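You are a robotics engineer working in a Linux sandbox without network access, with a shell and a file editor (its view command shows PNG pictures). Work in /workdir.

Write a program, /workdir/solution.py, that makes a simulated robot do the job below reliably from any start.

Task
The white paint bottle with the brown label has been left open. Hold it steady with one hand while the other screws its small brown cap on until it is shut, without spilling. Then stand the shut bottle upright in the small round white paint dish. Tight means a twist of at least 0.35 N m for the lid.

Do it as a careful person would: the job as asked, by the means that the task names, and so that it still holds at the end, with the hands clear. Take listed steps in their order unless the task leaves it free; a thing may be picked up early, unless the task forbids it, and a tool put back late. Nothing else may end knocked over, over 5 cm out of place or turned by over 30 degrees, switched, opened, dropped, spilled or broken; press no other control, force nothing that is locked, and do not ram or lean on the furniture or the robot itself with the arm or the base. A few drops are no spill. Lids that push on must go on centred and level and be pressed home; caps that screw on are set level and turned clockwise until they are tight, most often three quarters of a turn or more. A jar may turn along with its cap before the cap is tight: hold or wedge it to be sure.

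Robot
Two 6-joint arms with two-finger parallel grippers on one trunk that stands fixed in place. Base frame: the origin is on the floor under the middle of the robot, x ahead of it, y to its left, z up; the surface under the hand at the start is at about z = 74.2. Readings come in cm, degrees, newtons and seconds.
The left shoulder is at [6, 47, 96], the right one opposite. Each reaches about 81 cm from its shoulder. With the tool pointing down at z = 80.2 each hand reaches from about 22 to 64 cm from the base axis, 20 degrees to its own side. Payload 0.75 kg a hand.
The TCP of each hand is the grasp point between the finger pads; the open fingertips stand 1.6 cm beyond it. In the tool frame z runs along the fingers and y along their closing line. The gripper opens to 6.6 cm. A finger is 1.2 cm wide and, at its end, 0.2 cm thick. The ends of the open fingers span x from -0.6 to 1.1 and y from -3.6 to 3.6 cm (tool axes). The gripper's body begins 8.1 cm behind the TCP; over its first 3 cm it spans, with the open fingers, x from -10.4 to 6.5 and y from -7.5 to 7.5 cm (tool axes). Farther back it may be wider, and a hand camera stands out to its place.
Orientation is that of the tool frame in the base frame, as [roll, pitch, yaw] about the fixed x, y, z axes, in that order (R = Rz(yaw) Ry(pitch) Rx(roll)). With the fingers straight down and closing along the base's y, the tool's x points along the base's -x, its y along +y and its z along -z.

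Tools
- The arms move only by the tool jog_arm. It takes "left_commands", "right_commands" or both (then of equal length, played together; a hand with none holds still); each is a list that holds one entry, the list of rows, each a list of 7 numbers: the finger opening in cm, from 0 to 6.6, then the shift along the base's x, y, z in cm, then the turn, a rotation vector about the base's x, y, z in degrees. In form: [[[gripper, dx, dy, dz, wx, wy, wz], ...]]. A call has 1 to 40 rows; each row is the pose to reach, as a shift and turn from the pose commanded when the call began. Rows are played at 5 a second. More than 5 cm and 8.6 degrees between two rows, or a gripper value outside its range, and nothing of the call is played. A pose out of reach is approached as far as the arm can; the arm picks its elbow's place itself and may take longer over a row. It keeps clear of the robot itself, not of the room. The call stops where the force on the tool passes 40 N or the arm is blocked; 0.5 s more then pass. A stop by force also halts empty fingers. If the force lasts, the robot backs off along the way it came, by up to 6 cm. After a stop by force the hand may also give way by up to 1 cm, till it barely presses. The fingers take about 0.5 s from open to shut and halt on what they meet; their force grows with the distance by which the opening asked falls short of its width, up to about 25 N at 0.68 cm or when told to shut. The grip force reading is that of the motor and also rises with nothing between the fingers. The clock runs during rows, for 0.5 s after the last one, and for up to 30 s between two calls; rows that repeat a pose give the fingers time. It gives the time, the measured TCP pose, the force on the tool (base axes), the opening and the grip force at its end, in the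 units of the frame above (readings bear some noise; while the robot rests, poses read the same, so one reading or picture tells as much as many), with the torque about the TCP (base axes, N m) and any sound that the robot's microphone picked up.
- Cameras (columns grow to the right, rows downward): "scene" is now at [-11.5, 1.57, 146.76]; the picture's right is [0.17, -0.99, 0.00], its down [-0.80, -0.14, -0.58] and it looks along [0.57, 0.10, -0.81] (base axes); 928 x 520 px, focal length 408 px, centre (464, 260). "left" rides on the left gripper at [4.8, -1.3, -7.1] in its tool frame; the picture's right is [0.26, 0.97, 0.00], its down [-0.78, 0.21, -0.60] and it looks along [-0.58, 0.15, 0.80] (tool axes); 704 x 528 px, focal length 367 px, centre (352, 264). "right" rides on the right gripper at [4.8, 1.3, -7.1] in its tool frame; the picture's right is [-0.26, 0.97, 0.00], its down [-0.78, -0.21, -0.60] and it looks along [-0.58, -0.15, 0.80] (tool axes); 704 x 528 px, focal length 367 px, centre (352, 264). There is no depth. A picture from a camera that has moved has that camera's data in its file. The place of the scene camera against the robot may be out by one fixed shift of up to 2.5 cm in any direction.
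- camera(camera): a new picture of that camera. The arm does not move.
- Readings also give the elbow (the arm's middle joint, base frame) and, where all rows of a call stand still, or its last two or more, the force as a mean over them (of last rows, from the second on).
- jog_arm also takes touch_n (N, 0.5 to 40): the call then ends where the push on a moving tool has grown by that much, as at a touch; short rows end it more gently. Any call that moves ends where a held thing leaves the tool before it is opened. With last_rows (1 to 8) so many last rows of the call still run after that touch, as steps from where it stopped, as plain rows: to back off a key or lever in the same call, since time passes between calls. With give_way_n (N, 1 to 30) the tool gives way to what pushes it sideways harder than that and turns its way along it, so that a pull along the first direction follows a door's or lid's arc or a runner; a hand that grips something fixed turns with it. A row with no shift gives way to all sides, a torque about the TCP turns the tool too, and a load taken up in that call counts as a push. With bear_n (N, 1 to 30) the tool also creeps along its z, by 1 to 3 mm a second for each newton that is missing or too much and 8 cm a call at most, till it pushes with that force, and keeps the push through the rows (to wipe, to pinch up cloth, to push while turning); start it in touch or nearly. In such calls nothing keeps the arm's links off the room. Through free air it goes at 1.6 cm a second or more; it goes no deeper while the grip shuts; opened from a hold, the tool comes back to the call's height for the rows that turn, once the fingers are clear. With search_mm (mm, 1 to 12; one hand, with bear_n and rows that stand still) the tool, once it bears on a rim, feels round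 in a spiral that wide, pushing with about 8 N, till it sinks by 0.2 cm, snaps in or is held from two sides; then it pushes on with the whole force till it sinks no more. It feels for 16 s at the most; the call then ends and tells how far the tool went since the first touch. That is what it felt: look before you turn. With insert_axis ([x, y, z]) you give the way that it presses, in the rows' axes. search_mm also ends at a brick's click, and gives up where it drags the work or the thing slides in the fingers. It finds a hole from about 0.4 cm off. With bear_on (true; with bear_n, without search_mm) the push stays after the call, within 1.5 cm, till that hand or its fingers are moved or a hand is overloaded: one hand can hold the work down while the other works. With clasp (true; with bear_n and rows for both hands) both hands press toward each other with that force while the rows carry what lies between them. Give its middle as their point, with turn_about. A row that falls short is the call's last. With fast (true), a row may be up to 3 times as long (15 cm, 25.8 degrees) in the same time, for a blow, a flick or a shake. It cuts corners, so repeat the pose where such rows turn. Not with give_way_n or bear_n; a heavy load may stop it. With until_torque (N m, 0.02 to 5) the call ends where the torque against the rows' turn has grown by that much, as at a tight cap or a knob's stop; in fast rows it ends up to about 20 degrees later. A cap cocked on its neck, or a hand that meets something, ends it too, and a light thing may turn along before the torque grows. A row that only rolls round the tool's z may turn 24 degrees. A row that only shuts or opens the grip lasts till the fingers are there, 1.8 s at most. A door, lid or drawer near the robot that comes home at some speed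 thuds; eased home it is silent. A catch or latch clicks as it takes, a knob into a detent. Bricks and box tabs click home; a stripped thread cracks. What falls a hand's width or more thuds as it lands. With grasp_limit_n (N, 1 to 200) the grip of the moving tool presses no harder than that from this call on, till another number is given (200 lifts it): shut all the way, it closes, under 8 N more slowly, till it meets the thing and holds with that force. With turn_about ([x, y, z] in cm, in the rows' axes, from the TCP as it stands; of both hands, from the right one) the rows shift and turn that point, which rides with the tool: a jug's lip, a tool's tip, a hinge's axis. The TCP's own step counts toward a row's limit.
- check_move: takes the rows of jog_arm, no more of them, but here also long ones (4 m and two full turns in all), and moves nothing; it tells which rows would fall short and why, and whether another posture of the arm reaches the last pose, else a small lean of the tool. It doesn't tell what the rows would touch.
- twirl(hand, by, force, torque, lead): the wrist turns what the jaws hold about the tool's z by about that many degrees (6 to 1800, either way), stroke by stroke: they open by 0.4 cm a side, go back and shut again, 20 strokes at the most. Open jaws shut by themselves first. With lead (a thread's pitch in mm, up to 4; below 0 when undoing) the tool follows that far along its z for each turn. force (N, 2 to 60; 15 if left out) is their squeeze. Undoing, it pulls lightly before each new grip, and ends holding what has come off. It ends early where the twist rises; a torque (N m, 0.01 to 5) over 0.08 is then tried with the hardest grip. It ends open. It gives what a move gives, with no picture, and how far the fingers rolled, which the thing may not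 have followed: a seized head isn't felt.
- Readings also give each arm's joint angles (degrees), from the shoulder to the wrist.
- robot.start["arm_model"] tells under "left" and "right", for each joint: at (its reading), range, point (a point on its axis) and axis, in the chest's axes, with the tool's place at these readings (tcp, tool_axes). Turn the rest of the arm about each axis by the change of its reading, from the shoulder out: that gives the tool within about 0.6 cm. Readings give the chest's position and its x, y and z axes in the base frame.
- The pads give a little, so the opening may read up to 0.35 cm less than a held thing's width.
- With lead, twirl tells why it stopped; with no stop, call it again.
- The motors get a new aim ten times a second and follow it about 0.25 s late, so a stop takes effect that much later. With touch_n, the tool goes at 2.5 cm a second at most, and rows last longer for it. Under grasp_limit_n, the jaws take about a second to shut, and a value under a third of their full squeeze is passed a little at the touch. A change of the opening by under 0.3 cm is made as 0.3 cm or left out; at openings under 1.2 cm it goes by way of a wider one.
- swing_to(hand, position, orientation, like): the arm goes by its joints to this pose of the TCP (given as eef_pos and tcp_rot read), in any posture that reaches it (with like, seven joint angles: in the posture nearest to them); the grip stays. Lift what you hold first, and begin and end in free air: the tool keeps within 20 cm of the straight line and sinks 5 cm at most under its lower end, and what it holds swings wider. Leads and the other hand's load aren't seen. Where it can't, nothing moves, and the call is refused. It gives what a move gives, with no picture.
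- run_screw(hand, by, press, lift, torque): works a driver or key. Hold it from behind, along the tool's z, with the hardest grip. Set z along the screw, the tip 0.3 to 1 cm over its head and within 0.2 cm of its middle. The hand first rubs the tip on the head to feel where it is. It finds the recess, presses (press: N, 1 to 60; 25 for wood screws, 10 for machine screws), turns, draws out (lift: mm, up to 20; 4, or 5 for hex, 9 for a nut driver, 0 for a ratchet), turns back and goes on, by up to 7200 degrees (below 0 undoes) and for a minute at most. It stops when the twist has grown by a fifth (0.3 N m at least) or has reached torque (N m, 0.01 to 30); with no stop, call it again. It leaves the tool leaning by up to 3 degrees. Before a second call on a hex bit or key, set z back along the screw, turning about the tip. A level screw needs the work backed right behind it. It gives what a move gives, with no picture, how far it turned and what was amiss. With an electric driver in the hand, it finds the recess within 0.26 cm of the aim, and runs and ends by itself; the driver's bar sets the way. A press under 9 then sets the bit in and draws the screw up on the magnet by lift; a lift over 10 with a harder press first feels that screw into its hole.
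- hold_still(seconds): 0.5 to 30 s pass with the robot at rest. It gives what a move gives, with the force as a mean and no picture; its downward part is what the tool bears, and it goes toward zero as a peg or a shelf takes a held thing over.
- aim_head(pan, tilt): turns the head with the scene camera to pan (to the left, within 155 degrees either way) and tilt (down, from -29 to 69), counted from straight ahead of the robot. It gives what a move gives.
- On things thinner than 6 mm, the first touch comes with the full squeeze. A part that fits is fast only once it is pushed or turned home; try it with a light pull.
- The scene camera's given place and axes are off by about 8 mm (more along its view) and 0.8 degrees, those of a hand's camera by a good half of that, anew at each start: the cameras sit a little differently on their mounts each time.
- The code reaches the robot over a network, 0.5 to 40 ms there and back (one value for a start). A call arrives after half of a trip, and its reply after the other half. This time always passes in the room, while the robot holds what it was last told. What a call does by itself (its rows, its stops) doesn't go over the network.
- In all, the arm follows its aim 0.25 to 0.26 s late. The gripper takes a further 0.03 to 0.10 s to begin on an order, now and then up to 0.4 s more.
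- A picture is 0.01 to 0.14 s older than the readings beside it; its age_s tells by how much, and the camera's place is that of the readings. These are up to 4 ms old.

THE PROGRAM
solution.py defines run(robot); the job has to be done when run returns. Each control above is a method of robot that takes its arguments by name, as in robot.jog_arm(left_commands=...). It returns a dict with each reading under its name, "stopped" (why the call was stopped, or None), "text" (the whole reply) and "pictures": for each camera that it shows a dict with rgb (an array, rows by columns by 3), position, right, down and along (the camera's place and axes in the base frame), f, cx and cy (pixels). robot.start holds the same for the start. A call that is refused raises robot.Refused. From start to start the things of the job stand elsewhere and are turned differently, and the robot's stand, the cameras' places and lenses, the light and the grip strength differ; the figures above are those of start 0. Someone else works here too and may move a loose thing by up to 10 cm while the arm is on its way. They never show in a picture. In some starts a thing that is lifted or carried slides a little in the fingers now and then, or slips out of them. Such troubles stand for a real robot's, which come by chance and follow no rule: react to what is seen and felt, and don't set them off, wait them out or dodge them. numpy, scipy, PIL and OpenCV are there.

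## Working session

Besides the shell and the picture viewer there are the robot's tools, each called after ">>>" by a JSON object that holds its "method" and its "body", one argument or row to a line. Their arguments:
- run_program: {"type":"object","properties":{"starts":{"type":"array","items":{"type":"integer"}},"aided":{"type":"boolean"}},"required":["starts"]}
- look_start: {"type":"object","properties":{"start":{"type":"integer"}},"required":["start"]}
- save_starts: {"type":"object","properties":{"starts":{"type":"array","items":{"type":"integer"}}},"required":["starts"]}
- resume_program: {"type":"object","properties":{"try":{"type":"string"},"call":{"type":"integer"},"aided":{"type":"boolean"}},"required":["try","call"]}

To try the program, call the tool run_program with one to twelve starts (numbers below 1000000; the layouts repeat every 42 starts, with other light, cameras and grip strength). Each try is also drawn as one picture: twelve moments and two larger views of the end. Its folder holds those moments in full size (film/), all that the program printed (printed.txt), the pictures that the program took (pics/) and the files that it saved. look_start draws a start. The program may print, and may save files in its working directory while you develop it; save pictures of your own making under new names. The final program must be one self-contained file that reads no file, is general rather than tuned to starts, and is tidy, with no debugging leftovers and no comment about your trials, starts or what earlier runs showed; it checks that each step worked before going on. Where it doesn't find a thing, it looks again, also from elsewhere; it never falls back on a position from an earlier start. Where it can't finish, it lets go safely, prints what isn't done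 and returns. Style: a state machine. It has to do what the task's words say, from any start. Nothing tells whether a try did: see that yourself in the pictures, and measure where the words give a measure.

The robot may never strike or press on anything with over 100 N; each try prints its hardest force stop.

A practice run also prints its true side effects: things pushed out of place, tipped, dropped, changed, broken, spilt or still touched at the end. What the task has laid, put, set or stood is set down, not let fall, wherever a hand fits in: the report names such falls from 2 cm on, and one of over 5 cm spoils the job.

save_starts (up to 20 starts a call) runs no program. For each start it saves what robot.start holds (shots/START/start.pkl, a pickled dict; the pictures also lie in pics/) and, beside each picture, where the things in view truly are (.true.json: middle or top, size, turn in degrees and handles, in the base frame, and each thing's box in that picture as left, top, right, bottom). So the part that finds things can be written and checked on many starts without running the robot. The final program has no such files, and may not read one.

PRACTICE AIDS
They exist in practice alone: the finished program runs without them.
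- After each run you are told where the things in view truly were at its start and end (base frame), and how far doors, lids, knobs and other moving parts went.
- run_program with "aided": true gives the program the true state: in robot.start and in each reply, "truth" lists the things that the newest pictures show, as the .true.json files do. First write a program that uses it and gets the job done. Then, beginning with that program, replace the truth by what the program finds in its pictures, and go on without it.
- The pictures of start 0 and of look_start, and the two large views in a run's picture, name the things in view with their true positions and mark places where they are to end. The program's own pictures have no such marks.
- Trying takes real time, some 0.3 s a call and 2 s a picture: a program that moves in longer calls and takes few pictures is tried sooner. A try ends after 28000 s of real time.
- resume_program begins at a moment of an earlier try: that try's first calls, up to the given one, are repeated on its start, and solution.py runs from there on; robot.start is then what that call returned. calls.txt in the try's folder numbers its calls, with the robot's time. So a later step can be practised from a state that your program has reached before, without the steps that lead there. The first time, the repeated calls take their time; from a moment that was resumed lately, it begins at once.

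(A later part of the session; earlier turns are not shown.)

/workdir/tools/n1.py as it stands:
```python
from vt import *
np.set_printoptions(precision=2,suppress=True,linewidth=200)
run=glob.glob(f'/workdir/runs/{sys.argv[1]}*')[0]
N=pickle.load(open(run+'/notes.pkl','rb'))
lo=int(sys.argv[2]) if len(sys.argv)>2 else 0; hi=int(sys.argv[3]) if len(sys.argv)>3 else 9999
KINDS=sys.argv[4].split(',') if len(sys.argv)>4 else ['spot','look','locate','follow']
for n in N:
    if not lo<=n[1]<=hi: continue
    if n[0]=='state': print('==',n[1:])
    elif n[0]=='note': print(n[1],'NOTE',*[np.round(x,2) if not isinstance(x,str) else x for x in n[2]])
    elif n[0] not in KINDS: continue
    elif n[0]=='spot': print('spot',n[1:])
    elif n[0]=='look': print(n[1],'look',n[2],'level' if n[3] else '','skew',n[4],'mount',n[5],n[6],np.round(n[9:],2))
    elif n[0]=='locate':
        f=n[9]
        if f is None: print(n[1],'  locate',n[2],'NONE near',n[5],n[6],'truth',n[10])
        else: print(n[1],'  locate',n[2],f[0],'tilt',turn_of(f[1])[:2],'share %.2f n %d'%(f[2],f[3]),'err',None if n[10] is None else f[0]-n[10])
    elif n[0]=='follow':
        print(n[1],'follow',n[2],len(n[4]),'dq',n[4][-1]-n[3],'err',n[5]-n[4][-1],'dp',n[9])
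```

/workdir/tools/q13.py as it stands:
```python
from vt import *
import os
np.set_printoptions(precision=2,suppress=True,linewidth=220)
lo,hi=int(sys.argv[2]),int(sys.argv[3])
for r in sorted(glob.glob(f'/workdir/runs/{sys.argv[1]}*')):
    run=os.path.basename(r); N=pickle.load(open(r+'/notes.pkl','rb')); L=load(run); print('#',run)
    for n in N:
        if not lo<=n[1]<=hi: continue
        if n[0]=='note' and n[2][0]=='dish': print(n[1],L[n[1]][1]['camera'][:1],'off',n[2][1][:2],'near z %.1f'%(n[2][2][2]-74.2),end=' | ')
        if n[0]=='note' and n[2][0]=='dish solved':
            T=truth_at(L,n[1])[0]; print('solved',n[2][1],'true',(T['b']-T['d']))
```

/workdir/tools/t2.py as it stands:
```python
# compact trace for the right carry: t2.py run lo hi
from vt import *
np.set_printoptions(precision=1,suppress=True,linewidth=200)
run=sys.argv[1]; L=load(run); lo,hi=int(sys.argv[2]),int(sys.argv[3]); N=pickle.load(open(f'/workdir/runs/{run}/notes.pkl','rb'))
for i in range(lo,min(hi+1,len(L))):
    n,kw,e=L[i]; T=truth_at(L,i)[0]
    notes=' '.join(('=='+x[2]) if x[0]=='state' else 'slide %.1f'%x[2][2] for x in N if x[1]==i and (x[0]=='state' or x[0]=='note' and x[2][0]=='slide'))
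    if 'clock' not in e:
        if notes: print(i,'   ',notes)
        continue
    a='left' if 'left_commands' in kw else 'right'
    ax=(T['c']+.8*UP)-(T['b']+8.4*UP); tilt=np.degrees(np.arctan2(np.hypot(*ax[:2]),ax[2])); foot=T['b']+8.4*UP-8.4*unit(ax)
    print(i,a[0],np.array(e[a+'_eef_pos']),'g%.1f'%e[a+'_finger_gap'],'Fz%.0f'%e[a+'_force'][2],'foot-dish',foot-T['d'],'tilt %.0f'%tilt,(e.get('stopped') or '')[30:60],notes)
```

```bash
cd /workdir/tools && echo 34; python3 t2.py 038_start34 182 206; echo 35; python3 t2.py 038_start35 170 193; python3 t2.py 038_start35 232 258; python3 q13.py 038_start35 0 400
```

```text
34
182 r [33.8 -7.2 89.1] g6.6 Fz-1 foot-dish [-5.2 -8.8 -0.1] tilt 0  
183 r [33.8 -7.2 89.1] g6.6 Fz-1 foot-dish [-5.2 -8.8 -0.1] tilt 0  
184 r [33.7 -7.4 89. ] g6.6 Fz1 foot-dish [-5.2 -8.8 -0.1] tilt 0  
185 r [33.8 -7.4 85. ] g6.6 Fz-3 foot-dish [-5.2 -8.8 -0.1] tilt 0  
186 r [33.8 -7.3 85. ] g5.8 Fz-0 foot-dish [-5.2 -8.8 -0.1] tilt 0  
189 r [34.1 -7.  90.1] g3.6 Fz5 foot-dish [-5.4 -9.  -0. ] tilt 1 : the held thing left the tool ==let_go
190 r [35.6 -5.5 90.8] g3.0 Fz2 foot-dish [-5.1 -8.6  0.2] tilt 7 : the force on the tool passed 
191 r [35.8 -4.9 90.6] g3.0 Fz2 foot-dish [-5.7 -9.5  0.5] tilt 13  
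192 r [34.2 -6.7 90.6] g3.0 Fz5 foot-dish [ -7.1 -11.1   0.4] tilt 12  
193 r [34.2 -6.7 90.6] g3.0 Fz6 foot-dish [ -7.3 -11.1   0.4] tilt 12  
194 r [34.2 -6.8 90.6] g3.0 Fz16 foot-dish [ -7.3 -11.2   0.4] tilt 12  
195 r [34.1 -6.8 90.6] g3.0 Fz18 foot-dish [ -7.4 -11.1   0.4] tilt 12  
196 r [34.  -7.1 90.6] g3.0 Fz9 foot-dish [ -7.4 -11.3   0.4] tilt 11  
197 r [33.9 -7.1 90.6] g3.0 Fz9 foot-dish [ -7.4 -11.3   0.4] tilt 11  
198 r [34.  -6.9 90.6] g3.0 Fz17 foot-dish [ -7.5 -11.2   0.4] tilt 12  
199 r [34.  -7.  90.6] g3.0 Fz13 foot-dish [ -7.3 -11.2   0.4] tilt 11  
200 r [34.  -7.1 90.6] g3.0 Fz13 foot-dish [ -7.4 -11.3   0.4] tilt 11  
201 r [34.9 -6.2 90.5] g3.0 Fz0 foot-dish [ -7.4 -11.2   0.6] tilt 17 : the force on the tool passed 
202 r [34.8 -6.2 90.5] g4.1 Fz0 foot-dish [ -7.2 -10.8  -0.1] tilt 0  
203 r [33.5 -7.6 94.7] g4.1 Fz-1 foot-dish [ -7.2 -10.8  -0.1] tilt 0  
204 r [33.5 -7.6 94.7] g6.5 Fz-0 foot-dish [ -7.2 -10.8  -0.1] tilt 0  
205 r [ 33.4  -7.6 100. ] g6.5 Fz5 foot-dish [ -7.2 -10.8  -0.1] tilt 0  
206 r [ 27.4 -30.2 106.4] g6.5 Fz-1 foot-dish [ -7.2 -10.8  -0.1] tilt 0  
35
170 r [37.2 -7.5 86. ] g5.8 Fz-6 foot-dish [6.7 7.  1.3] tilt 1  
171     slide 0.1
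172 r [37.2 -7.5 88.3] g5.8 Fz-8 foot-dish [6.5 6.9 3.5] tilt 0  
173     slide 0.0
174 r [ 34.  -11.4  88.2] g5.8 Fz-5 foot-dish [3.5 3.  3.6] tilt 1  
175     slide 0.0
176 r [ 30.6 -15.4  88.4] g5.8 Fz-7 foot-dish [ 0.  -0.9  3.7] tilt 1  
177     slide 0.0
180 r [ 30.6 -14.2  88.5] g5.8 Fz-3 foot-dish [0.1 0.1 3.9] tilt 1  
181 r [ 30.6 -14.3  88.2] g5.8 Fz-2 foot-dish [0.1 0.1 3.6] tilt 1  
182     slide 0.0
185 r [ 30.8 -14.1  85. ] g5.8 Fz12 foot-dish [-0.   0.3  0.4] tilt 1  
186 r [ 30.8 -14.1  85.1] g6.6 Fz0 foot-dish [0.1 0.1 0.3] tilt 0  
187 r [ 30.6 -14.4  89.9] g6.6 Fz-4 foot-dish [0.1 0.1 0.3] tilt 0  
188 r [ 30.6 -14.4  90. ] g6.6 Fz-4 foot-dish [0.1 0.1 0.3] tilt 0  
189 r [ 30.7 -14.4  99.9] g6.6 Fz2 foot-dish [0.1 0.1 0.3] tilt 0  
190 r [ 27.9 -30.5 106.6] g6.6 Fz3 foot-dish [0.1 0.1 0.3] tilt 0  
193     ==let_go
232 r [ 30.6 -14.3  92.1] g6.6 Fz-2 foot-dish [0.1 0.1 0.3] tilt 0  
233 r [ 30.6 -14.4  92.2] g6.6 Fz-0 foot-dish [0.1 0.1 0.3] tilt 0  
235 r [ 30.9 -14.   89.1] g6.6 Fz2 foot-dish [0.1 0.1 0.3] tilt 0  
236 r [ 30.8 -14.   89.1] g6.6 Fz-1 foot-dish [0.1 0.1 0.3] tilt 0  
237 r [ 30.8 -14.1  85. ] g6.6 Fz-4 foot-dish [0.1 0.1 0.3] tilt 0  
238 r [ 30.8 -14.1  85. ] g5.8 Fz1 foot-dish [0.1 0.1 0.3] tilt 0  
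241 r [ 31.2 -13.7  90.2] g3.4 Fz4 foot-dish [0.4 0.2 0.4] tilt 1 : the held thing left the tool ==let_go
242 r [ 32.1 -12.2  90.7] g3.0 Fz2 foot-dish [0.5 0.4 0.6] tilt 7 : the force on the tool passed 
243 r [ 32.7 -11.7  90.7] g3.0 Fz2 foot-dish [0.4 0.1 0.8] tilt 10  
244 r [ 31.2 -13.4  90.7] g3.0 Fz11 foot-dish [-0.  -0.1  0.5] tilt 3  
245 r [ 31.1 -13.6  90.6] g3.0 Fz17 foot-dish [-0.1 -0.2  0.5] tilt 3  
246 r [ 31.1 -13.6  90.6] g3.0 Fz16 foot-dish [-0.1 -0.1  0.5] tilt 3  
247 r [ 31.1 -13.7  90.6] g3.0 Fz19 foot-dish [-0.1 -0.2  0.5] tilt 3  
248 r [ 31.  -13.8  90.6] g3.0 Fz16 foot-dish [-0.  -0.1  0.5] tilt 2  
249 r [ 31.  -13.8  90.6] g3.0 Fz14 foot-dish [-0.  -0.3  0.5] tilt 2  
250 r [ 31.  -13.7  90.6] g3.0 Fz24 foot-dish [-0.  -0.2  0.5] tilt 2  
251 r [ 31.  -13.8  90.6] g3.0 Fz16 foot-dish [-0.  -0.3  0.5] tilt 2  
252 r [ 31.1 -13.7  90.6] g3.0 Fz19 foot-dish [-0.1 -0.2  0.5] tilt 3  
253 r [ 31.4 -13.2  90.7] g3.0 Fz-0 foot-dish [ 0.1 -0.1  0.5] tilt 4 : the force on the tool passed 
254 r [ 31.3 -13.3  90.7] g4.1 Fz2 foot-dish [ 0.  -0.2  0.3] tilt 0  
255 r [ 31.  -13.9  95.3] g4.1 Fz-0 foot-dish [ 0.  -0.2  0.3] tilt 0  
256 r [ 31.  -13.9  95.2] g6.5 Fz0 foot-dish [ 0.  -0.2  0.3] tilt 0  
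257 r [ 30.9 -14.1  99.9] g6.5 Fz-0 foot-dish [ 0.  -0.2  0.3] tilt 0  
258 r [ 27.9 -30.6 106.3] g6.5 Fz0 foot-dish [ 0.  -0.2  0.3] tilt 0  
# 038_start35
179 l off [ 0.27 -1.15] near z 3.7 | 179 l off [ 0.17 -1.37] near z 3.7 | solved [ 0.1  -1.1   0.19] true [ 0.   -1.    3.65]
184 l off [0.21 0.05] near z 3.6 | 184 l off [ 0.1  -0.13] near z 3.6 | solved [0.05 0.09 0.16] true [-0.1   0.1   3.55]
193 l off [ 5.33 -0.63] near z 0.4 | solved [ 5.33 -0.63  0.  ] true [0.1  0.1  0.35]
286 l off [ 0.12 -0.26] near z 0.4 | 286 l off [ 0.02 -0.22] near z 0.4 | solved [ 0.05 -0.25 -0.02] true [ 0.   -0.2   0.35]
```

```bash
cd /workdir/tools && python3 t2.py 038_start39 180 204; echo; python3 t2.py 038_start39 224 244; echo; python3 t2.py 038_start39 312 340
```

```text
181 r [39.  -5.9 88.8] g6.6 Fz-2 foot-dish [12.4  7.  -0.1] tilt 0  
182 r [39.  -5.9 88.8] g6.6 Fz0 foot-dish [12.4  7.  -0.1] tilt 0  
183 r [39.1 -5.8 88.6] g6.6 Fz-3 foot-dish [12.4  7.  -0.1] tilt 0  
184 r [39.1 -5.7 84.9] g6.6 Fz-1 foot-dish [12.4  7.  -0.1] tilt 0  
185 r [39.1 -5.8 84.9] g6.0 Fz1 foot-dish [12.4  7.  -0.1] tilt 0  
188 r [39.1 -5.8 85.6] g6.0 Fz-9 foot-dish [12.4  6.8  0.7] tilt 1  
189 r [39.1 -5.8 85.8] g6.0 Fz-4 foot-dish [12.4  7.   0.9] tilt 0  
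190     slide 0.0
191 r [36.3 -7.  86. ] g6.0 Fz-4 foot-dish [9.6 5.8 1.2] tilt 1  
192     slide 0.0
193 r [36.5 -6.7 90.2] g3.1 Fz2 foot-dish [ 9.8  5.7 -0. ] tilt 1  the held thing left the tool; ==let_go
194 r [37.5 -5.6 90.3] g3.1 Fz25 foot-dish [10.   6.2  0.1] tilt 5  
195 r [38.6 -4.1 90.3] g3.1 Fz33 foot-dish [10.5  7.   0.2] tilt 8  
196 r [39.9 -2.3 90.3] g3.1 Fz31 foot-dish [10.7  7.4  0.5] tilt 15  
197 r [40.8 -1.  90.2] g3.1 Fz28 foot-dish [11.2  8.3  0.6] tilt 17  
198 r [41.7  0.4 90.1] g3.1 Fz20 foot-dish [11.9  9.2  0.6] tilt 19  
199 r [42.6  2.  90. ] g3.1 Fz24 foot-dish [12.7 10.6  0.7] tilt 20  
200 r [42.5  2.  88.9] g4.4 Fz18 foot-dish [12.7 10.5  0.7] tilt 21  
201 r [42.5  2.  88.9] g4.4 Fz17 foot-dish [12.7 10.5  0.7] tilt 21  
202 r [42.2  1.6 90.9] g4.2 Fz2 foot-dish [12.3 10.1 -0.1] tilt 0  the held thing left the tool; 
203 r [ 39.8  -1.6 100.6] g4.2 Fz-3 foot-dish [12.3 10.1 -0.1] tilt 0  
204 r [ 27.7 -30.4 108. ] g4.2 Fz-2 foot-dish [12.3 10.1 -0.1] tilt 0  

225 r [38.7 -3.1 91.7] g4.2 Fz-0 foot-dish [12.3 10.1 -0.1] tilt 0  
226 r [38.7 -3.  91.7] g4.2 Fz4 foot-dish [12.3 10.1 -0.1] tilt 0  
228 r [39.  -2.8 89.4] g4.0 Fz-2 foot-dish [12.3 10.1 -0.1] tilt 0  
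229 r [39.  -2.6 89.2] g4.2 Fz-1 foot-dish [12.3 10.1 -0.1] tilt 0  
230 r [39.  -2.6 89.2] g4.2 Fz3 foot-dish [12.3 10.1 -0.1] tilt 0  
231 r [39.  -2.6 89.1] g4.2 Fz12 foot-dish [12.3 10.1 -0.1] tilt 0  
232 r [39.  -2.6 89.1] g4.2 Fz13 foot-dish [12.3 10.1 -0.1] tilt 0  
233 r [39.  -2.6 89.1] g4.2 Fz9 foot-dish [12.3 10.1 -0.1] tilt 0  
234 r [39.  -2.6 89.1] g4.2 Fz7 foot-dish [12.3 10.1 -0.1] tilt 0  
235 r [39.  -2.6 89. ] g4.2 Fz12 foot-dish [12.3 10.1 -0.1] tilt 0  
236 r [39.  -2.6 89. ] g4.2 Fz14 foot-dish [12.3 10.1 -0.1] tilt 0  
237 r [39.2 -2.5 88.9] g4.4 Fz0 foot-dish [12.4 10.2 -0.1] tilt 0  the force on the tool passed  ==let_go
238 r [39.2 -2.5 89. ] g4.4 Fz2 foot-dish [12.3 10.2 -0. ] tilt 1  
239 r [39.5 -2.  89.9] g4.1 Fz4 foot-dish [12.4 10.1 -0.1] tilt 0  the held thing left the tool; 
240 r [39.5 -2.1 89.9] g4.1 Fz3 foot-dish [12.4 10.1 -0.1] tilt 0  
241 r [39.4 -2.1 95.4] g4.1 Fz5 foot-dish [12.4 10.1 -0.1] tilt 0  
242 r [39.4 -2.1 95.3] g6.6 Fz4 foot-dish [12.4 10.1 -0.1] tilt 0  
243 r [ 38.6  -2.8 101. ] g6.6 Fz-4 foot-dish [12.4 10.1 -0.1] tilt 0  
244 r [ 27.7 -30.6 107.3] g6.6 Fz-7 foot-dish [12.4 10.1 -0.1] tilt 0  

312 r [39.  -2.3 88.6] g6.6 Fz-4 foot-dish [12.4 10.5 -0.1] tilt 0  
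313 r [39.  -2.2 88.8] g6.6 Fz-6 foot-dish [12.4 10.5 -0.1] tilt 0  
314 r [39.1 -2.3 88.8] g6.6 Fz-5 foot-dish [12.4 10.5 -0.1] tilt 0  
315 r [39.  -2.4 84.5] g6.6 Fz-1 foot-dish [12.4 10.5 -0.1] tilt 0  
316 r [39.1 -2.2 84.6] g5.8 Fz0 foot-dish [12.5 10.6  0. ] tilt 0  
319 r [39.3 -2.  86.2] g5.8 Fz-3 foot-dish [12.8 11.   1.6] tilt 1  
320     slide 0.1
321 r [35.  -5.8 85.8] g5.8 Fz-8 foot-dish [8.4 7.  1.2] tilt 0  
322     slide 0.0
323 r [35.1 -5.7 88.2] g5.8 Fz-1 foot-dish [8.5 7.3 3.7] tilt 1  
324     slide 0.0
325 r [31.2 -9.1 88. ] g5.8 Fz-7 foot-dish [4.6 3.8 3.4] tilt 0  
326     slide 0.0
327 r [ 27.2 -12.2  88.2] g5.8 Fz-5 foot-dish [0.7 0.8 3.6] tilt 1  
328     slide 0.0
331 r [ 26.5 -12.9  88.1] g5.8 Fz-9 foot-dish [-0.1  0.   3.5] tilt 0  
332     slide 0.0
335 r [ 26.7 -12.6  85.4] g5.8 Fz10 foot-dish [-0.   0.2  0.4] tilt 1  
336 r [ 27.2 -11.8  85.4] g5.8 Fz19 foot-dish [0.5 0.8 0.5] tilt 2  
337 r [ 27.  -12.1  84.5] g6.6 Fz5 foot-dish [0.5 0.8 0.3] tilt 0  
338 r [ 26.8 -12.4  89.6] g6.6 Fz-0 foot-dish [0.5 0.8 0.3] tilt 0  
339 r [ 26.8 -12.4  89.6] g6.6 Fz0 foot-dish [0.5 0.8 0.3] tilt 0  
340 r [ 26.8 -12.3 100.3] g6.6 Fz-2 foot-dish [0.5 0.8 0.3] tilt 0  
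```

```bash
cd /workdir/tools && python3 n1.py 038_start35 176 226 locate | grep -v NOTE | grep locate | cut -c1-130; python3 l1.py 038_start35:192:dish 038_start35:193:dish 038_start35:184:dish
```

```text
178   locate bottle [ 28.89 -15.26  79.42] tilt [-0.  0.] share 0.53 n 34 err [-1.71  0.34  1.52]
178   locate dish [ 27.82 -13.8   77.33] tilt [0. 0.] share 1.00 n 57 err [-2.78  0.8   3.08]
179   locate bottle [ 30.42 -16.72  78.11] tilt [-0. -0.] share 0.72 n 46 err [-0.18 -1.12  0.21]
179   locate dish [ 29.99 -14.78  75.09] tilt [-0. -0.] share 0.88 n 56 err [-0.61 -0.18  0.84]
183   locate bottle [ 28.92 -14.11  79.16] tilt [-0. -0.] share 0.53 n 34 err [-1.58  0.39  1.36]
183   locate dish [ 27.63 -13.72  77.64] tilt [-0. -0.] share 0.98 n 57 err [-2.97  0.88  3.39]
184   locate bottle [ 30.49 -15.82  77.76] tilt [-0. -0.] share 0.72 n 46 err [-0.01 -1.32 -0.04]
184   locate dish [ 29.96 -14.71  75.18] tilt [-0.  0.] share 0.89 n 58 err [-0.64 -0.11  0.93]
191   locate bottle [ 30.44 -15.27  74.84] tilt [-0.  0.] share 0.78 n 50 err [-0.26 -0.87  0.24]
191   locate cap [ 30.73 -15.96  90.12] tilt [-0. -0.] share 0.54 n 43 err [ 0.03 -1.56 -0.08]
192   locate bottle [ 28.64 -13.86  76.73] tilt [-0.  0.] share 0.69 n 44 err [-2.06  0.54  2.13]
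192   locate dish [ 23.07 -13.06  77.31] tilt [-0.  0.] share 0.56 n 37 err [-7.53  1.44  3.06]
193   locate bottle [ 30.44 -15.28  74.83] tilt [-0.  0.] share 0.78 n 50 err [-0.26 -0.88  0.23]
193   locate dish NONE near [ 24.64 -13.76  74.2 ] 12 truth [ 30.6  -14.5   74.25]
198   locate bottle [ 28.77 -13.79  76.52] tilt [-0.  0.] share 0.62 n 40 err [-1.93  0.61  1.92]
201   locate bottle [ 30.42 -15.06  74.78] tilt [-0.  0.] share 0.78 n 50 err [-0.28 -0.66  0.18]
203   locate bottle [ 28.75 -13.86  76.46] tilt [-0.  0.] share 0.58 n 37 err [-1.95  0.54  1.86]
203   locate cap [ 27.94 -14.01  93.36] tilt [-0. -0.] share 0.74 n 59 err [-2.76  0.39  3.16]
203   locate dish NONE near [ 24.64 -13.76  74.2 ] 36 truth [ 30.6  -14.5   74.25]
205   locate dish NONE near [ 24.64 -13.76  74.2 ] 15 truth [ 30.6  -14.5   74.25]
208   locate dish NONE near [57.  12.  74.2] 15 truth [ 30.6  -14.5   74.25]
211   locate dish NONE near [50.   0.  74.2] 15 truth [ 30.6  -14.5   74.25]
214   locate dish NONE near [ 34.  -15.   74.2] 15 truth [ 30.6  -14.5   74.25]
219   locate bottle [ 29.04 -14.6   76.5 ] tilt [-0.  0.] share 0.67 n 43 err [-1.66 -0.2   1.9 ]
222   locate bottle [ 30.53 -15.06  74.79] tilt [-0. -0.] share 0.77 n 49 err [-0.17 -0.66  0.19]
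224   locate bottle [ 29.01 -14.52  76.56] tilt [-0.  0.] share 0.64 n 41 err [-1.69 -0.12  1.96]
224   locate cap [ 28.82 -14.25  92.18] tilt [-0. -0.] share 0.72 n 58 err [-1.88  0.15  1.98]
224   locate dish [ 23.03 -13.45  78.09] tilt [0. 0.] share 0.55 n 38 err [-7.57  1.05  3.84]
226   locate dish NONE near [ 25.   -14.33  74.2 ] 12 truth [ 30.6  -14.5   74.25]
038_start35:192:dish (array([ 22.73, -12.89,  78.1 ]), np.float64(0.5522388059701493), 37) near [ 30.38 -15.67  74.2 ] cands [array([ 35.18, -26.07,  74.2 ]), array([ 23.98, -13.67,  75.  ]), array([ 24.78, -14.07,  73.4 ])]
038_start35:193:dish None near [ 24.64 -13.76  74.2 ] cands []
   direct [ 25.9  -14.21  74.11] 0.14516129032258066 9
038_start35:184:dish (array([ 29.9 , -14.63,  75.3 ]), np.float64(0.90625), 58) near [ 29.62 -14.53  74.2 ] cands [array([ 30.42, -15.73,  73.4 ]), array([ 30.02, -14.93,  74.6 ]), array([ 30.42, -13.73,  75.  ])]
```

View /workdir/view/a.png

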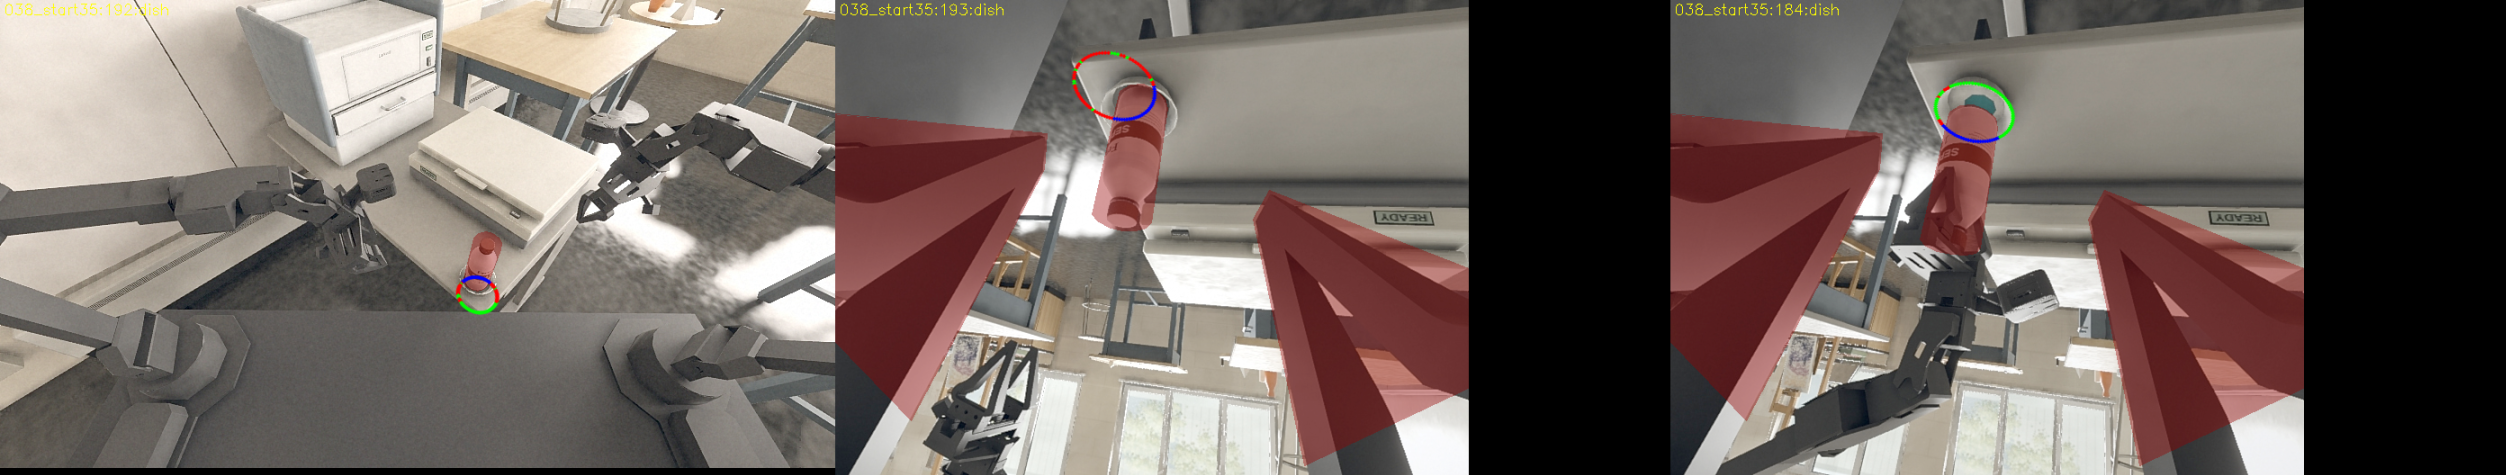

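```bash
cd /workdir && wc -l src/*.py && cat src/a_head.py src/c_arm.py
```

```text
   76 src/a_head.py
  314 src/b_vision.py
  233 src/c_arm.py
  104 src/d_rig.py
  529 src/e_job.py
 1256 total
"""Screw the cap on the paint bottle and stand the bottle in the paint dish.

The left hand brings the bottle to a spot that both arms reach, sets the cap on its neck and
holds it; the right hand screws the cap tight and lifts the bottle into the dish. All things
are found in pictures, and every grasp is steered by the camera of the hand that makes it.
Lengths are in cm and angles in degrees, in the base frame unless a name says otherwise.
"""
from collections import namedtuple
from contextlib import suppress

import cv2
import numpy as np
from scipy.ndimage import map_coordinates
from scipy.optimize import least_squares
from scipy.spatial.transform import Rotation

UP = np.array([0., 0., 1.])
TABLE = 74.2

BOTTLE_RADIUS, BOTTLE_HEIGHT = 3.17, 16.8
CAP_RADIUS, CAP_HEIGHT = 1.7, 1.6
DISH_RADIUS, DISH_HEIGHT, DISH_FLOOR = 4.96, 2.3, .4

OPEN = 6.6
WRIST_TO_TCP = 20.
EASY_STRETCH, FULL_STRETCH = 58.5, 59.8    # from the shoulder to the wrist
FINGER_END, FINGER_CORNER = np.array([0, 0, 1.15]), np.array([.96, 0, 1.15])    # in the tool frame
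SAFE_HEIGHT = TABLE + 26
PLATFORM_FRONT = 18.


class Setback(Exception):
    """A step did not work; it may be tried again."""


# ---------------------------------------------------------------- geometry

def unit(vector):
    return vector / np.maximum(np.linalg.norm(vector, axis=-1, keepdims=True), 1e-9)


def turn(rotation_vector):
    return cv2.Rodrigues(np.radians(np.asarray(rotation_vector, float)))[0]


def turn_of(matrix):
    return Rotation.from_matrix(matrix).as_rotvec(degrees=True)


def axes_of(roll_pitch_yaw):
    roll, pitch, yaw = roll_pitch_yaw
    return turn([0, 0, yaw]) @ turn([0, pitch, 0]) @ turn([roll, 0, 0])


def squared_up(columns):
    """The rotation matrix nearest to three rounded axes."""
    left, _, right = np.linalg.svd(np.column_stack(columns))
    return left @ right


def at_height(point, z):
    return np.array([point[0], point[1], z], float)


def level_distance(a, b):
    return np.linalg.norm(np.asarray(a)[..., :2] - np.asarray(b)[..., :2], axis=-1)


def angle_between(a, b):
    return np.degrees(np.arccos(np.clip(unit(a) @ unit(b), -1, 1)))


def pitched(pitch):
    """Where 'up' lies in the tool frame when the fingers point this far below level."""
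    return np.array([-np.cos(np.radians(pitch)), 0., -np.sin(np.radians(pitch))])


# ---------------------------------------------------------------- arms

Hold = namedtuple('Hold', 'tcp up is_heavy')    # how a hand stood when it took its load


class Arm:
    """One arm. Poses are a tool point, the direction of 'up' in the tool frame and the wrist's roll."""

    JOINTS = [0, 1, 3, 4, 5, 6]
    # Through sag and friction a joint rests off its command: by the first row after rising, by the second after falling.
    RESTS = np.array([[-.17, .25, 0, -.15, -.1, -.25], [.13, 2.2, .8, .15, .35, .2]])
    LOAD_SAG = np.array([0, 1.1, .2, 0, 0, 0])

    def __init__(self, rig, side):
        self.rig, self.side = rig, side
        model, chest = rig.readings['arm_model'][side], np.array(rig.readings['chest position'])
        self.model_joints = np.array(model['at'])[self.JOINTS]
        self.pivots = np.array(model['point'])[self.JOINTS] + chest
        self.hinges = unit(np.array(model['axis'], float)[self.JOINTS])
        self.model_tcp = np.array(model['tcp']) + chest
        self.model_axes = squared_up(model['tool_axes'])
        self.shoulder = self.pivots[1]
        self.roll_axis = np.round(self.hinges[5] @ self.model_axes)
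        self.sightings, self.joint_errors, self.skew = [], np.zeros(6), np.eye(3)
        self.home = np.array([28, .65 * self.shoulder[1], SAFE_HEIGHT + 6])
        self.opening, self.hold = OPEN, None
        self.aim, self.aim_is_known = self.joints(), False
        self.rising, self.falling = self.RESTS
        self.camera = HandCamera(self)

    def read(self, name):
        return np.array(self.rig.readings[f'{self.side}_{name}'], float)

    def forward(self, joints):
        """The TCP and the tool's axes as the motors tell them."""
        rotation, shift = np.eye(3), np.zeros(3)
        for hinge, pivot, angle in zip(self.hinges, self.pivots, joints - self.model_joints):
            step = turn(hinge * angle)
            shift = shift + rotation @ (pivot - step @ pivot)
            rotation = rotation @ step
        return rotation @ self.model_tcp + shift, rotation @ self.model_axes

    def pose(self, joints=None):
        """The TCP and the tool's axes as they truly lie."""
        tcp, axes = self.forward((self.joints() if joints is None else joints) + self.joint_errors)
        return tcp, axes @ self.skew

    def learn_axes(self, true_axes):
        """Explain the measured axes by errors of the joint readings that hardly move the TCP of a hanging hand."""
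        self.sightings.append((self.joints(), true_axes))

        def misfit(errors):
            leans = [turn_of(self.forward(joints + errors)[1] @ axes.T) for joints, axes in self.sightings]
            drift = self.forward(self.model_joints + errors)[0] - self.model_tcp
            return np.r_[np.ravel(leans) / len(leans) ** .5, 2 * drift, .2 * errors]
        self.joint_errors = newton(misfit, self.joint_errors, steps=3)
        self.skew = self.forward(self.joints() + self.joint_errors)[1].T @ true_axes

    def joints(self):
        """The joint readings, refined by the finer reading of the tool's pose."""
        rough = self.read('joint angles')[self.JOINTS]
        tcp, axes = self.read('eef_pos'), axes_of(self.read('tcp_rot'))

        def misfit(joints):
            point, frame = self.forward(joints)
            return np.r_[5 * (point - tcp), .7 * turn_of(frame @ axes.T), joints - rough]
        return newton(misfit, rough, steps=1)

    def point(self, offset=(0, 0, 0)):
        tcp, axes = self.pose()
        return tcp + axes @ offset

    def solve(self, target, up, roll, offset, seed):
        """Joints for a pose; the heading is left free, so that the forearm hardly has to roll."""
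        def misfit(joints):
            tcp, axes = self.pose(joints)
            return np.r_[tcp + axes @ offset - target, 30 * (axes.T @ UP - up), .015 * joints[3], .005 * (joints[5] - roll)]
        joints = newton(misfit, seed, steps=12)
        if np.linalg.norm(misfit(joints)[:3]) > .1 or joints[2] < 20:
            raise Setback(f'the {self.side} arm does not reach {np.round(target)}')
        return joints

    def swing(self, joints):
        """Go to a posture by the robot's own planning, which also makes the commanded pose known."""
        tcp, axes = self.forward(joints)
        self.rig.call('swing_to', hand=self.side, position=tcp.tolist(), like=np.insert(joints, 2, 0).tolist(),
                      orientation=Rotation.from_matrix(axes).as_euler('xyz', degrees=True).tolist())
        self.aim, self.aim_is_known = joints, True

    def play(self, commands, openings=()):
        openings = [*openings] + [self.opening] * (len(commands) - len(openings))
        for first in range(0, len(commands), 40):
            batch = commands[first:first + 40]
            tcp, axes = self.forward(self.aim)
            rows = [[opening, *(point - tcp).tolist(), *turn_of(frame @ axes.T).tolist()]
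                    for opening, (point, frame) in zip(openings[first:], map(self.forward, batch))]
            reply = self.rig.call('jog_arm', **{f'{self.side}_commands': [rows]})
            self.aim = self.joints() if reply['stopped'] else batch[-1]
            if reply['stopped'] or 'out of reach' in reply['text']:
                self.aim_is_known = False
            if self.hold and self.gap() < 2:
                self.hold = None
                raise Setback(f'the {self.side} fingers have lost their hold')
            if reply['stopped']:
                raise Setback(f'the {self.side} arm was stopped: {reply["stopped"]}')
            if np.linalg.norm(self.read('eef_pos') - self.forward(self.aim)[0]) > 6:
                self.aim = self.joints() - (self.rising + self.falling) / 2
                raise Setback(f'the {self.side} arm fell short of its aim')

    def follow(self, path, learn=True):
        """Run through joint positions, leading each joint by its sag and friction."""
        start = last = self.joints()
        way, middle, commands = np.zeros(6), (self.rising + self.falling) / 2, []
        for joints in path:
            moving = np.abs(joints - last) > .02
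            way, last = np.where(moving, np.sign(joints - last), way), np.where(moving, joints, last)
            commands.append(joints - np.select([way > 0, way < 0], [self.rising, self.falling], middle))
        commands = np.array(commands + commands[-1:] * 2 + [path[-1] - middle])
        if self.hold and self.hold.is_heavy:
            commands -= self.LOAD_SAG
        lead_in = np.linspace(self.aim, commands[0], int(np.abs(commands[0] - self.aim).max() / 2.5) + 2)[1:-1]
        self.play([*lead_in, *commands])
        if learn:
            error = np.clip(self.joints() - path[-1], -1.5, 1.5) * [.3, .6, .5, .25, .25, .25]
            rests = np.array([self.rising, self.falling]) + error * np.where([way > 0, way < 0], 1, .4)
            self.rising, falling = np.clip(rests, self.RESTS - 1.5, self.RESTS + 1.5)
            self.falling = np.maximum(falling, self.rising + .15)

    def glide(self, target, up, roll, offset, step, learn):
        joints = self.joints()
        tcp, axes = self.pose(joints)
        start, start_up, start_roll = tcp + axes @ offset, axes.T @ UP, joints[5]
        rows = max(np.linalg.norm(target - start) / step, angle_between(up, start_up) / 3, abs(roll - start_roll) / 6)
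        path = []
        for share in (1 - np.cos(np.linspace(0, np.pi, int(1.5 * rows) + 2)[1:])) / 2:
            joints = self.solve(start + share * (target - start), unit(start_up + share * (up - start_up)),
                                start_roll + share * (roll - start_roll), offset, joints)
            path.append(joints)
        self.follow(path, learn)

    def nudge(self, target, offset, free=(0, 1, 4), learn=True):
        """Make a short move by these joints alone, while friction holds the others."""
        start, picks = self.joints(), np.eye(6)[list(free)]

        def misfit(change):
            tcp, axes = self.pose(start + change @ picks)
            return tcp + axes @ offset - target
        change = newton(misfit, np.zeros(len(free)), steps=3) @ picks
        self.follow(np.linspace(start, start + change, int(np.abs(change).max() / .3) + 2)[1:], learn)

    def move(self, target, up=None, roll=0., offset=(0, 0, 0), step=2., within=None, learn=True):
        """Bring a point of the tool to the target in a straight line; with `within`, correct until it is that near."""
        offset = np.asarray(offset, float)
        up = self.pose()[1].T @ UP if up is None else up
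        for attempt in range(9 if within else 1):
            error = np.linalg.norm((self.point(offset) - target) * [1, 1, .3])
            if attempt > 0 and error < within:
                return
            is_aligned = angle_between(self.pose()[1].T @ UP, up) < 1.2 and abs(self.joints()[5] - roll) < 5
            if within and error < .3 and is_aligned and up[2] < -.5:
                self.nudge(target, offset)
            else:
                self.glide(target, up, roll, offset, step, learn)

    def rise(self, height, step=2.):
        """Go up to this height, drawing the hand in if the arm is too short to go straight up."""
        tcp, axes = self.pose()
        wrist = at_height(tcp, height) - WRIST_TO_TCP * axes[:, 2] - self.shoulder
        excess = np.hypot(*wrist[:2]) - np.sqrt(EASY_STRETCH ** 2 - wrist[2] ** 2)
        self.move(self.stand_off(at_height(tcp, height), max(excess, 0), 0), step=step)

    def travel(self, target, pitch):
        """Go to a pose by way of a height at which the hand passes over everything on the table."""
        if self.point()[2] < SAFE_HEIGHT - 2:
            self.rise(SAFE_HEIGHT)
        self.move(at_height(target, max(target[2], SAFE_HEIGHT)), pitched(pitch), step=3)
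        if not self.aim_is_known:
            with suppress(Setback):
                self.swing(self.aim)
        if target[2] < SAFE_HEIGHT:
            self.move(target, pitched(pitch))

    def park(self):
        if np.linalg.norm(self.point() - self.home) > 3:
            self.travel(self.home, 75)

    def stand_off(self, point, distance, pitch):
        """Where the TCP is when the fingers point at something from this distance."""
        ahead = unit((point - self.shoulder) * [1, 1, 0])
        return point - distance * (np.cos(np.radians(pitch)) * ahead - np.sin(np.radians(pitch)) * UP)

    def reaches(self, point, pitch, stretch=EASY_STRETCH):
        return np.linalg.norm(self.stand_off(point, WRIST_TO_TCP, pitch) - self.shoulder, axis=-1) < stretch

    def steepest_pitch(self, point, steepest, flattest, stretch=EASY_STRETCH):
        """The steepest pitch of the fingers in this range at which the arm gets to the point without stretching farther."""
        if not self.reaches(point, flattest, FULL_STRETCH):
            raise Setback(f'the {self.side} arm does not reach {np.round(point)}')
        return next((pitch for pitch in range(steepest, flattest, -1) if self.reaches(point, pitch, stretch)), flattest)

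    def bear_down(self, angle):
        """Aim the shoulder this far below where it rests, so that the hand pushes down lightly."""
        self.play([self.joints() - self.RESTS.mean(axis=0) + [0, angle, 0, 0, 0, 0]])

    def roll_by(self, angle):
        """Turn the wrist alone, clockwise as seen from the arm."""
        steps = np.linspace(0, angle, int(abs(angle) / 7) + 2)[1:, None]
        self.play(list(self.aim + steps * [0, 0, 0, 0, 0, self.roll_axis[2]]))

    def gap(self):
        return min(float(self.read('finger_gap')), OPEN)

    def grip(self, opening):
        """Open or shut the fingers gently; gives the gap that they come to."""
        self.opening, end = float(opening), max(opening, 2.)
        way = np.linspace(self.gap(), end, int(abs(end - self.gap()) / .4) + 1)[1:]
        self.play([self.aim] * (len(way) + 3), way.tolist())
        return self.gap()


def newton(misfit, start, steps):
    """Least squares for a small, nearly linear problem."""
    values = np.array(start, float)
    for _ in range(steps):
        error = misfit(values)
        slopes = np.column_stack([(misfit(values + nudge) - error) / 1e-3 for nudge in 1e-3 * np.eye(len(values))])
        change = np.linalg.lstsq(slopes, -error, rcond=None)[0]
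        values += change / max(1, np.abs(change).max() / 15)
        if np.abs(change).max() < 2e-3:
            break
    return values
```

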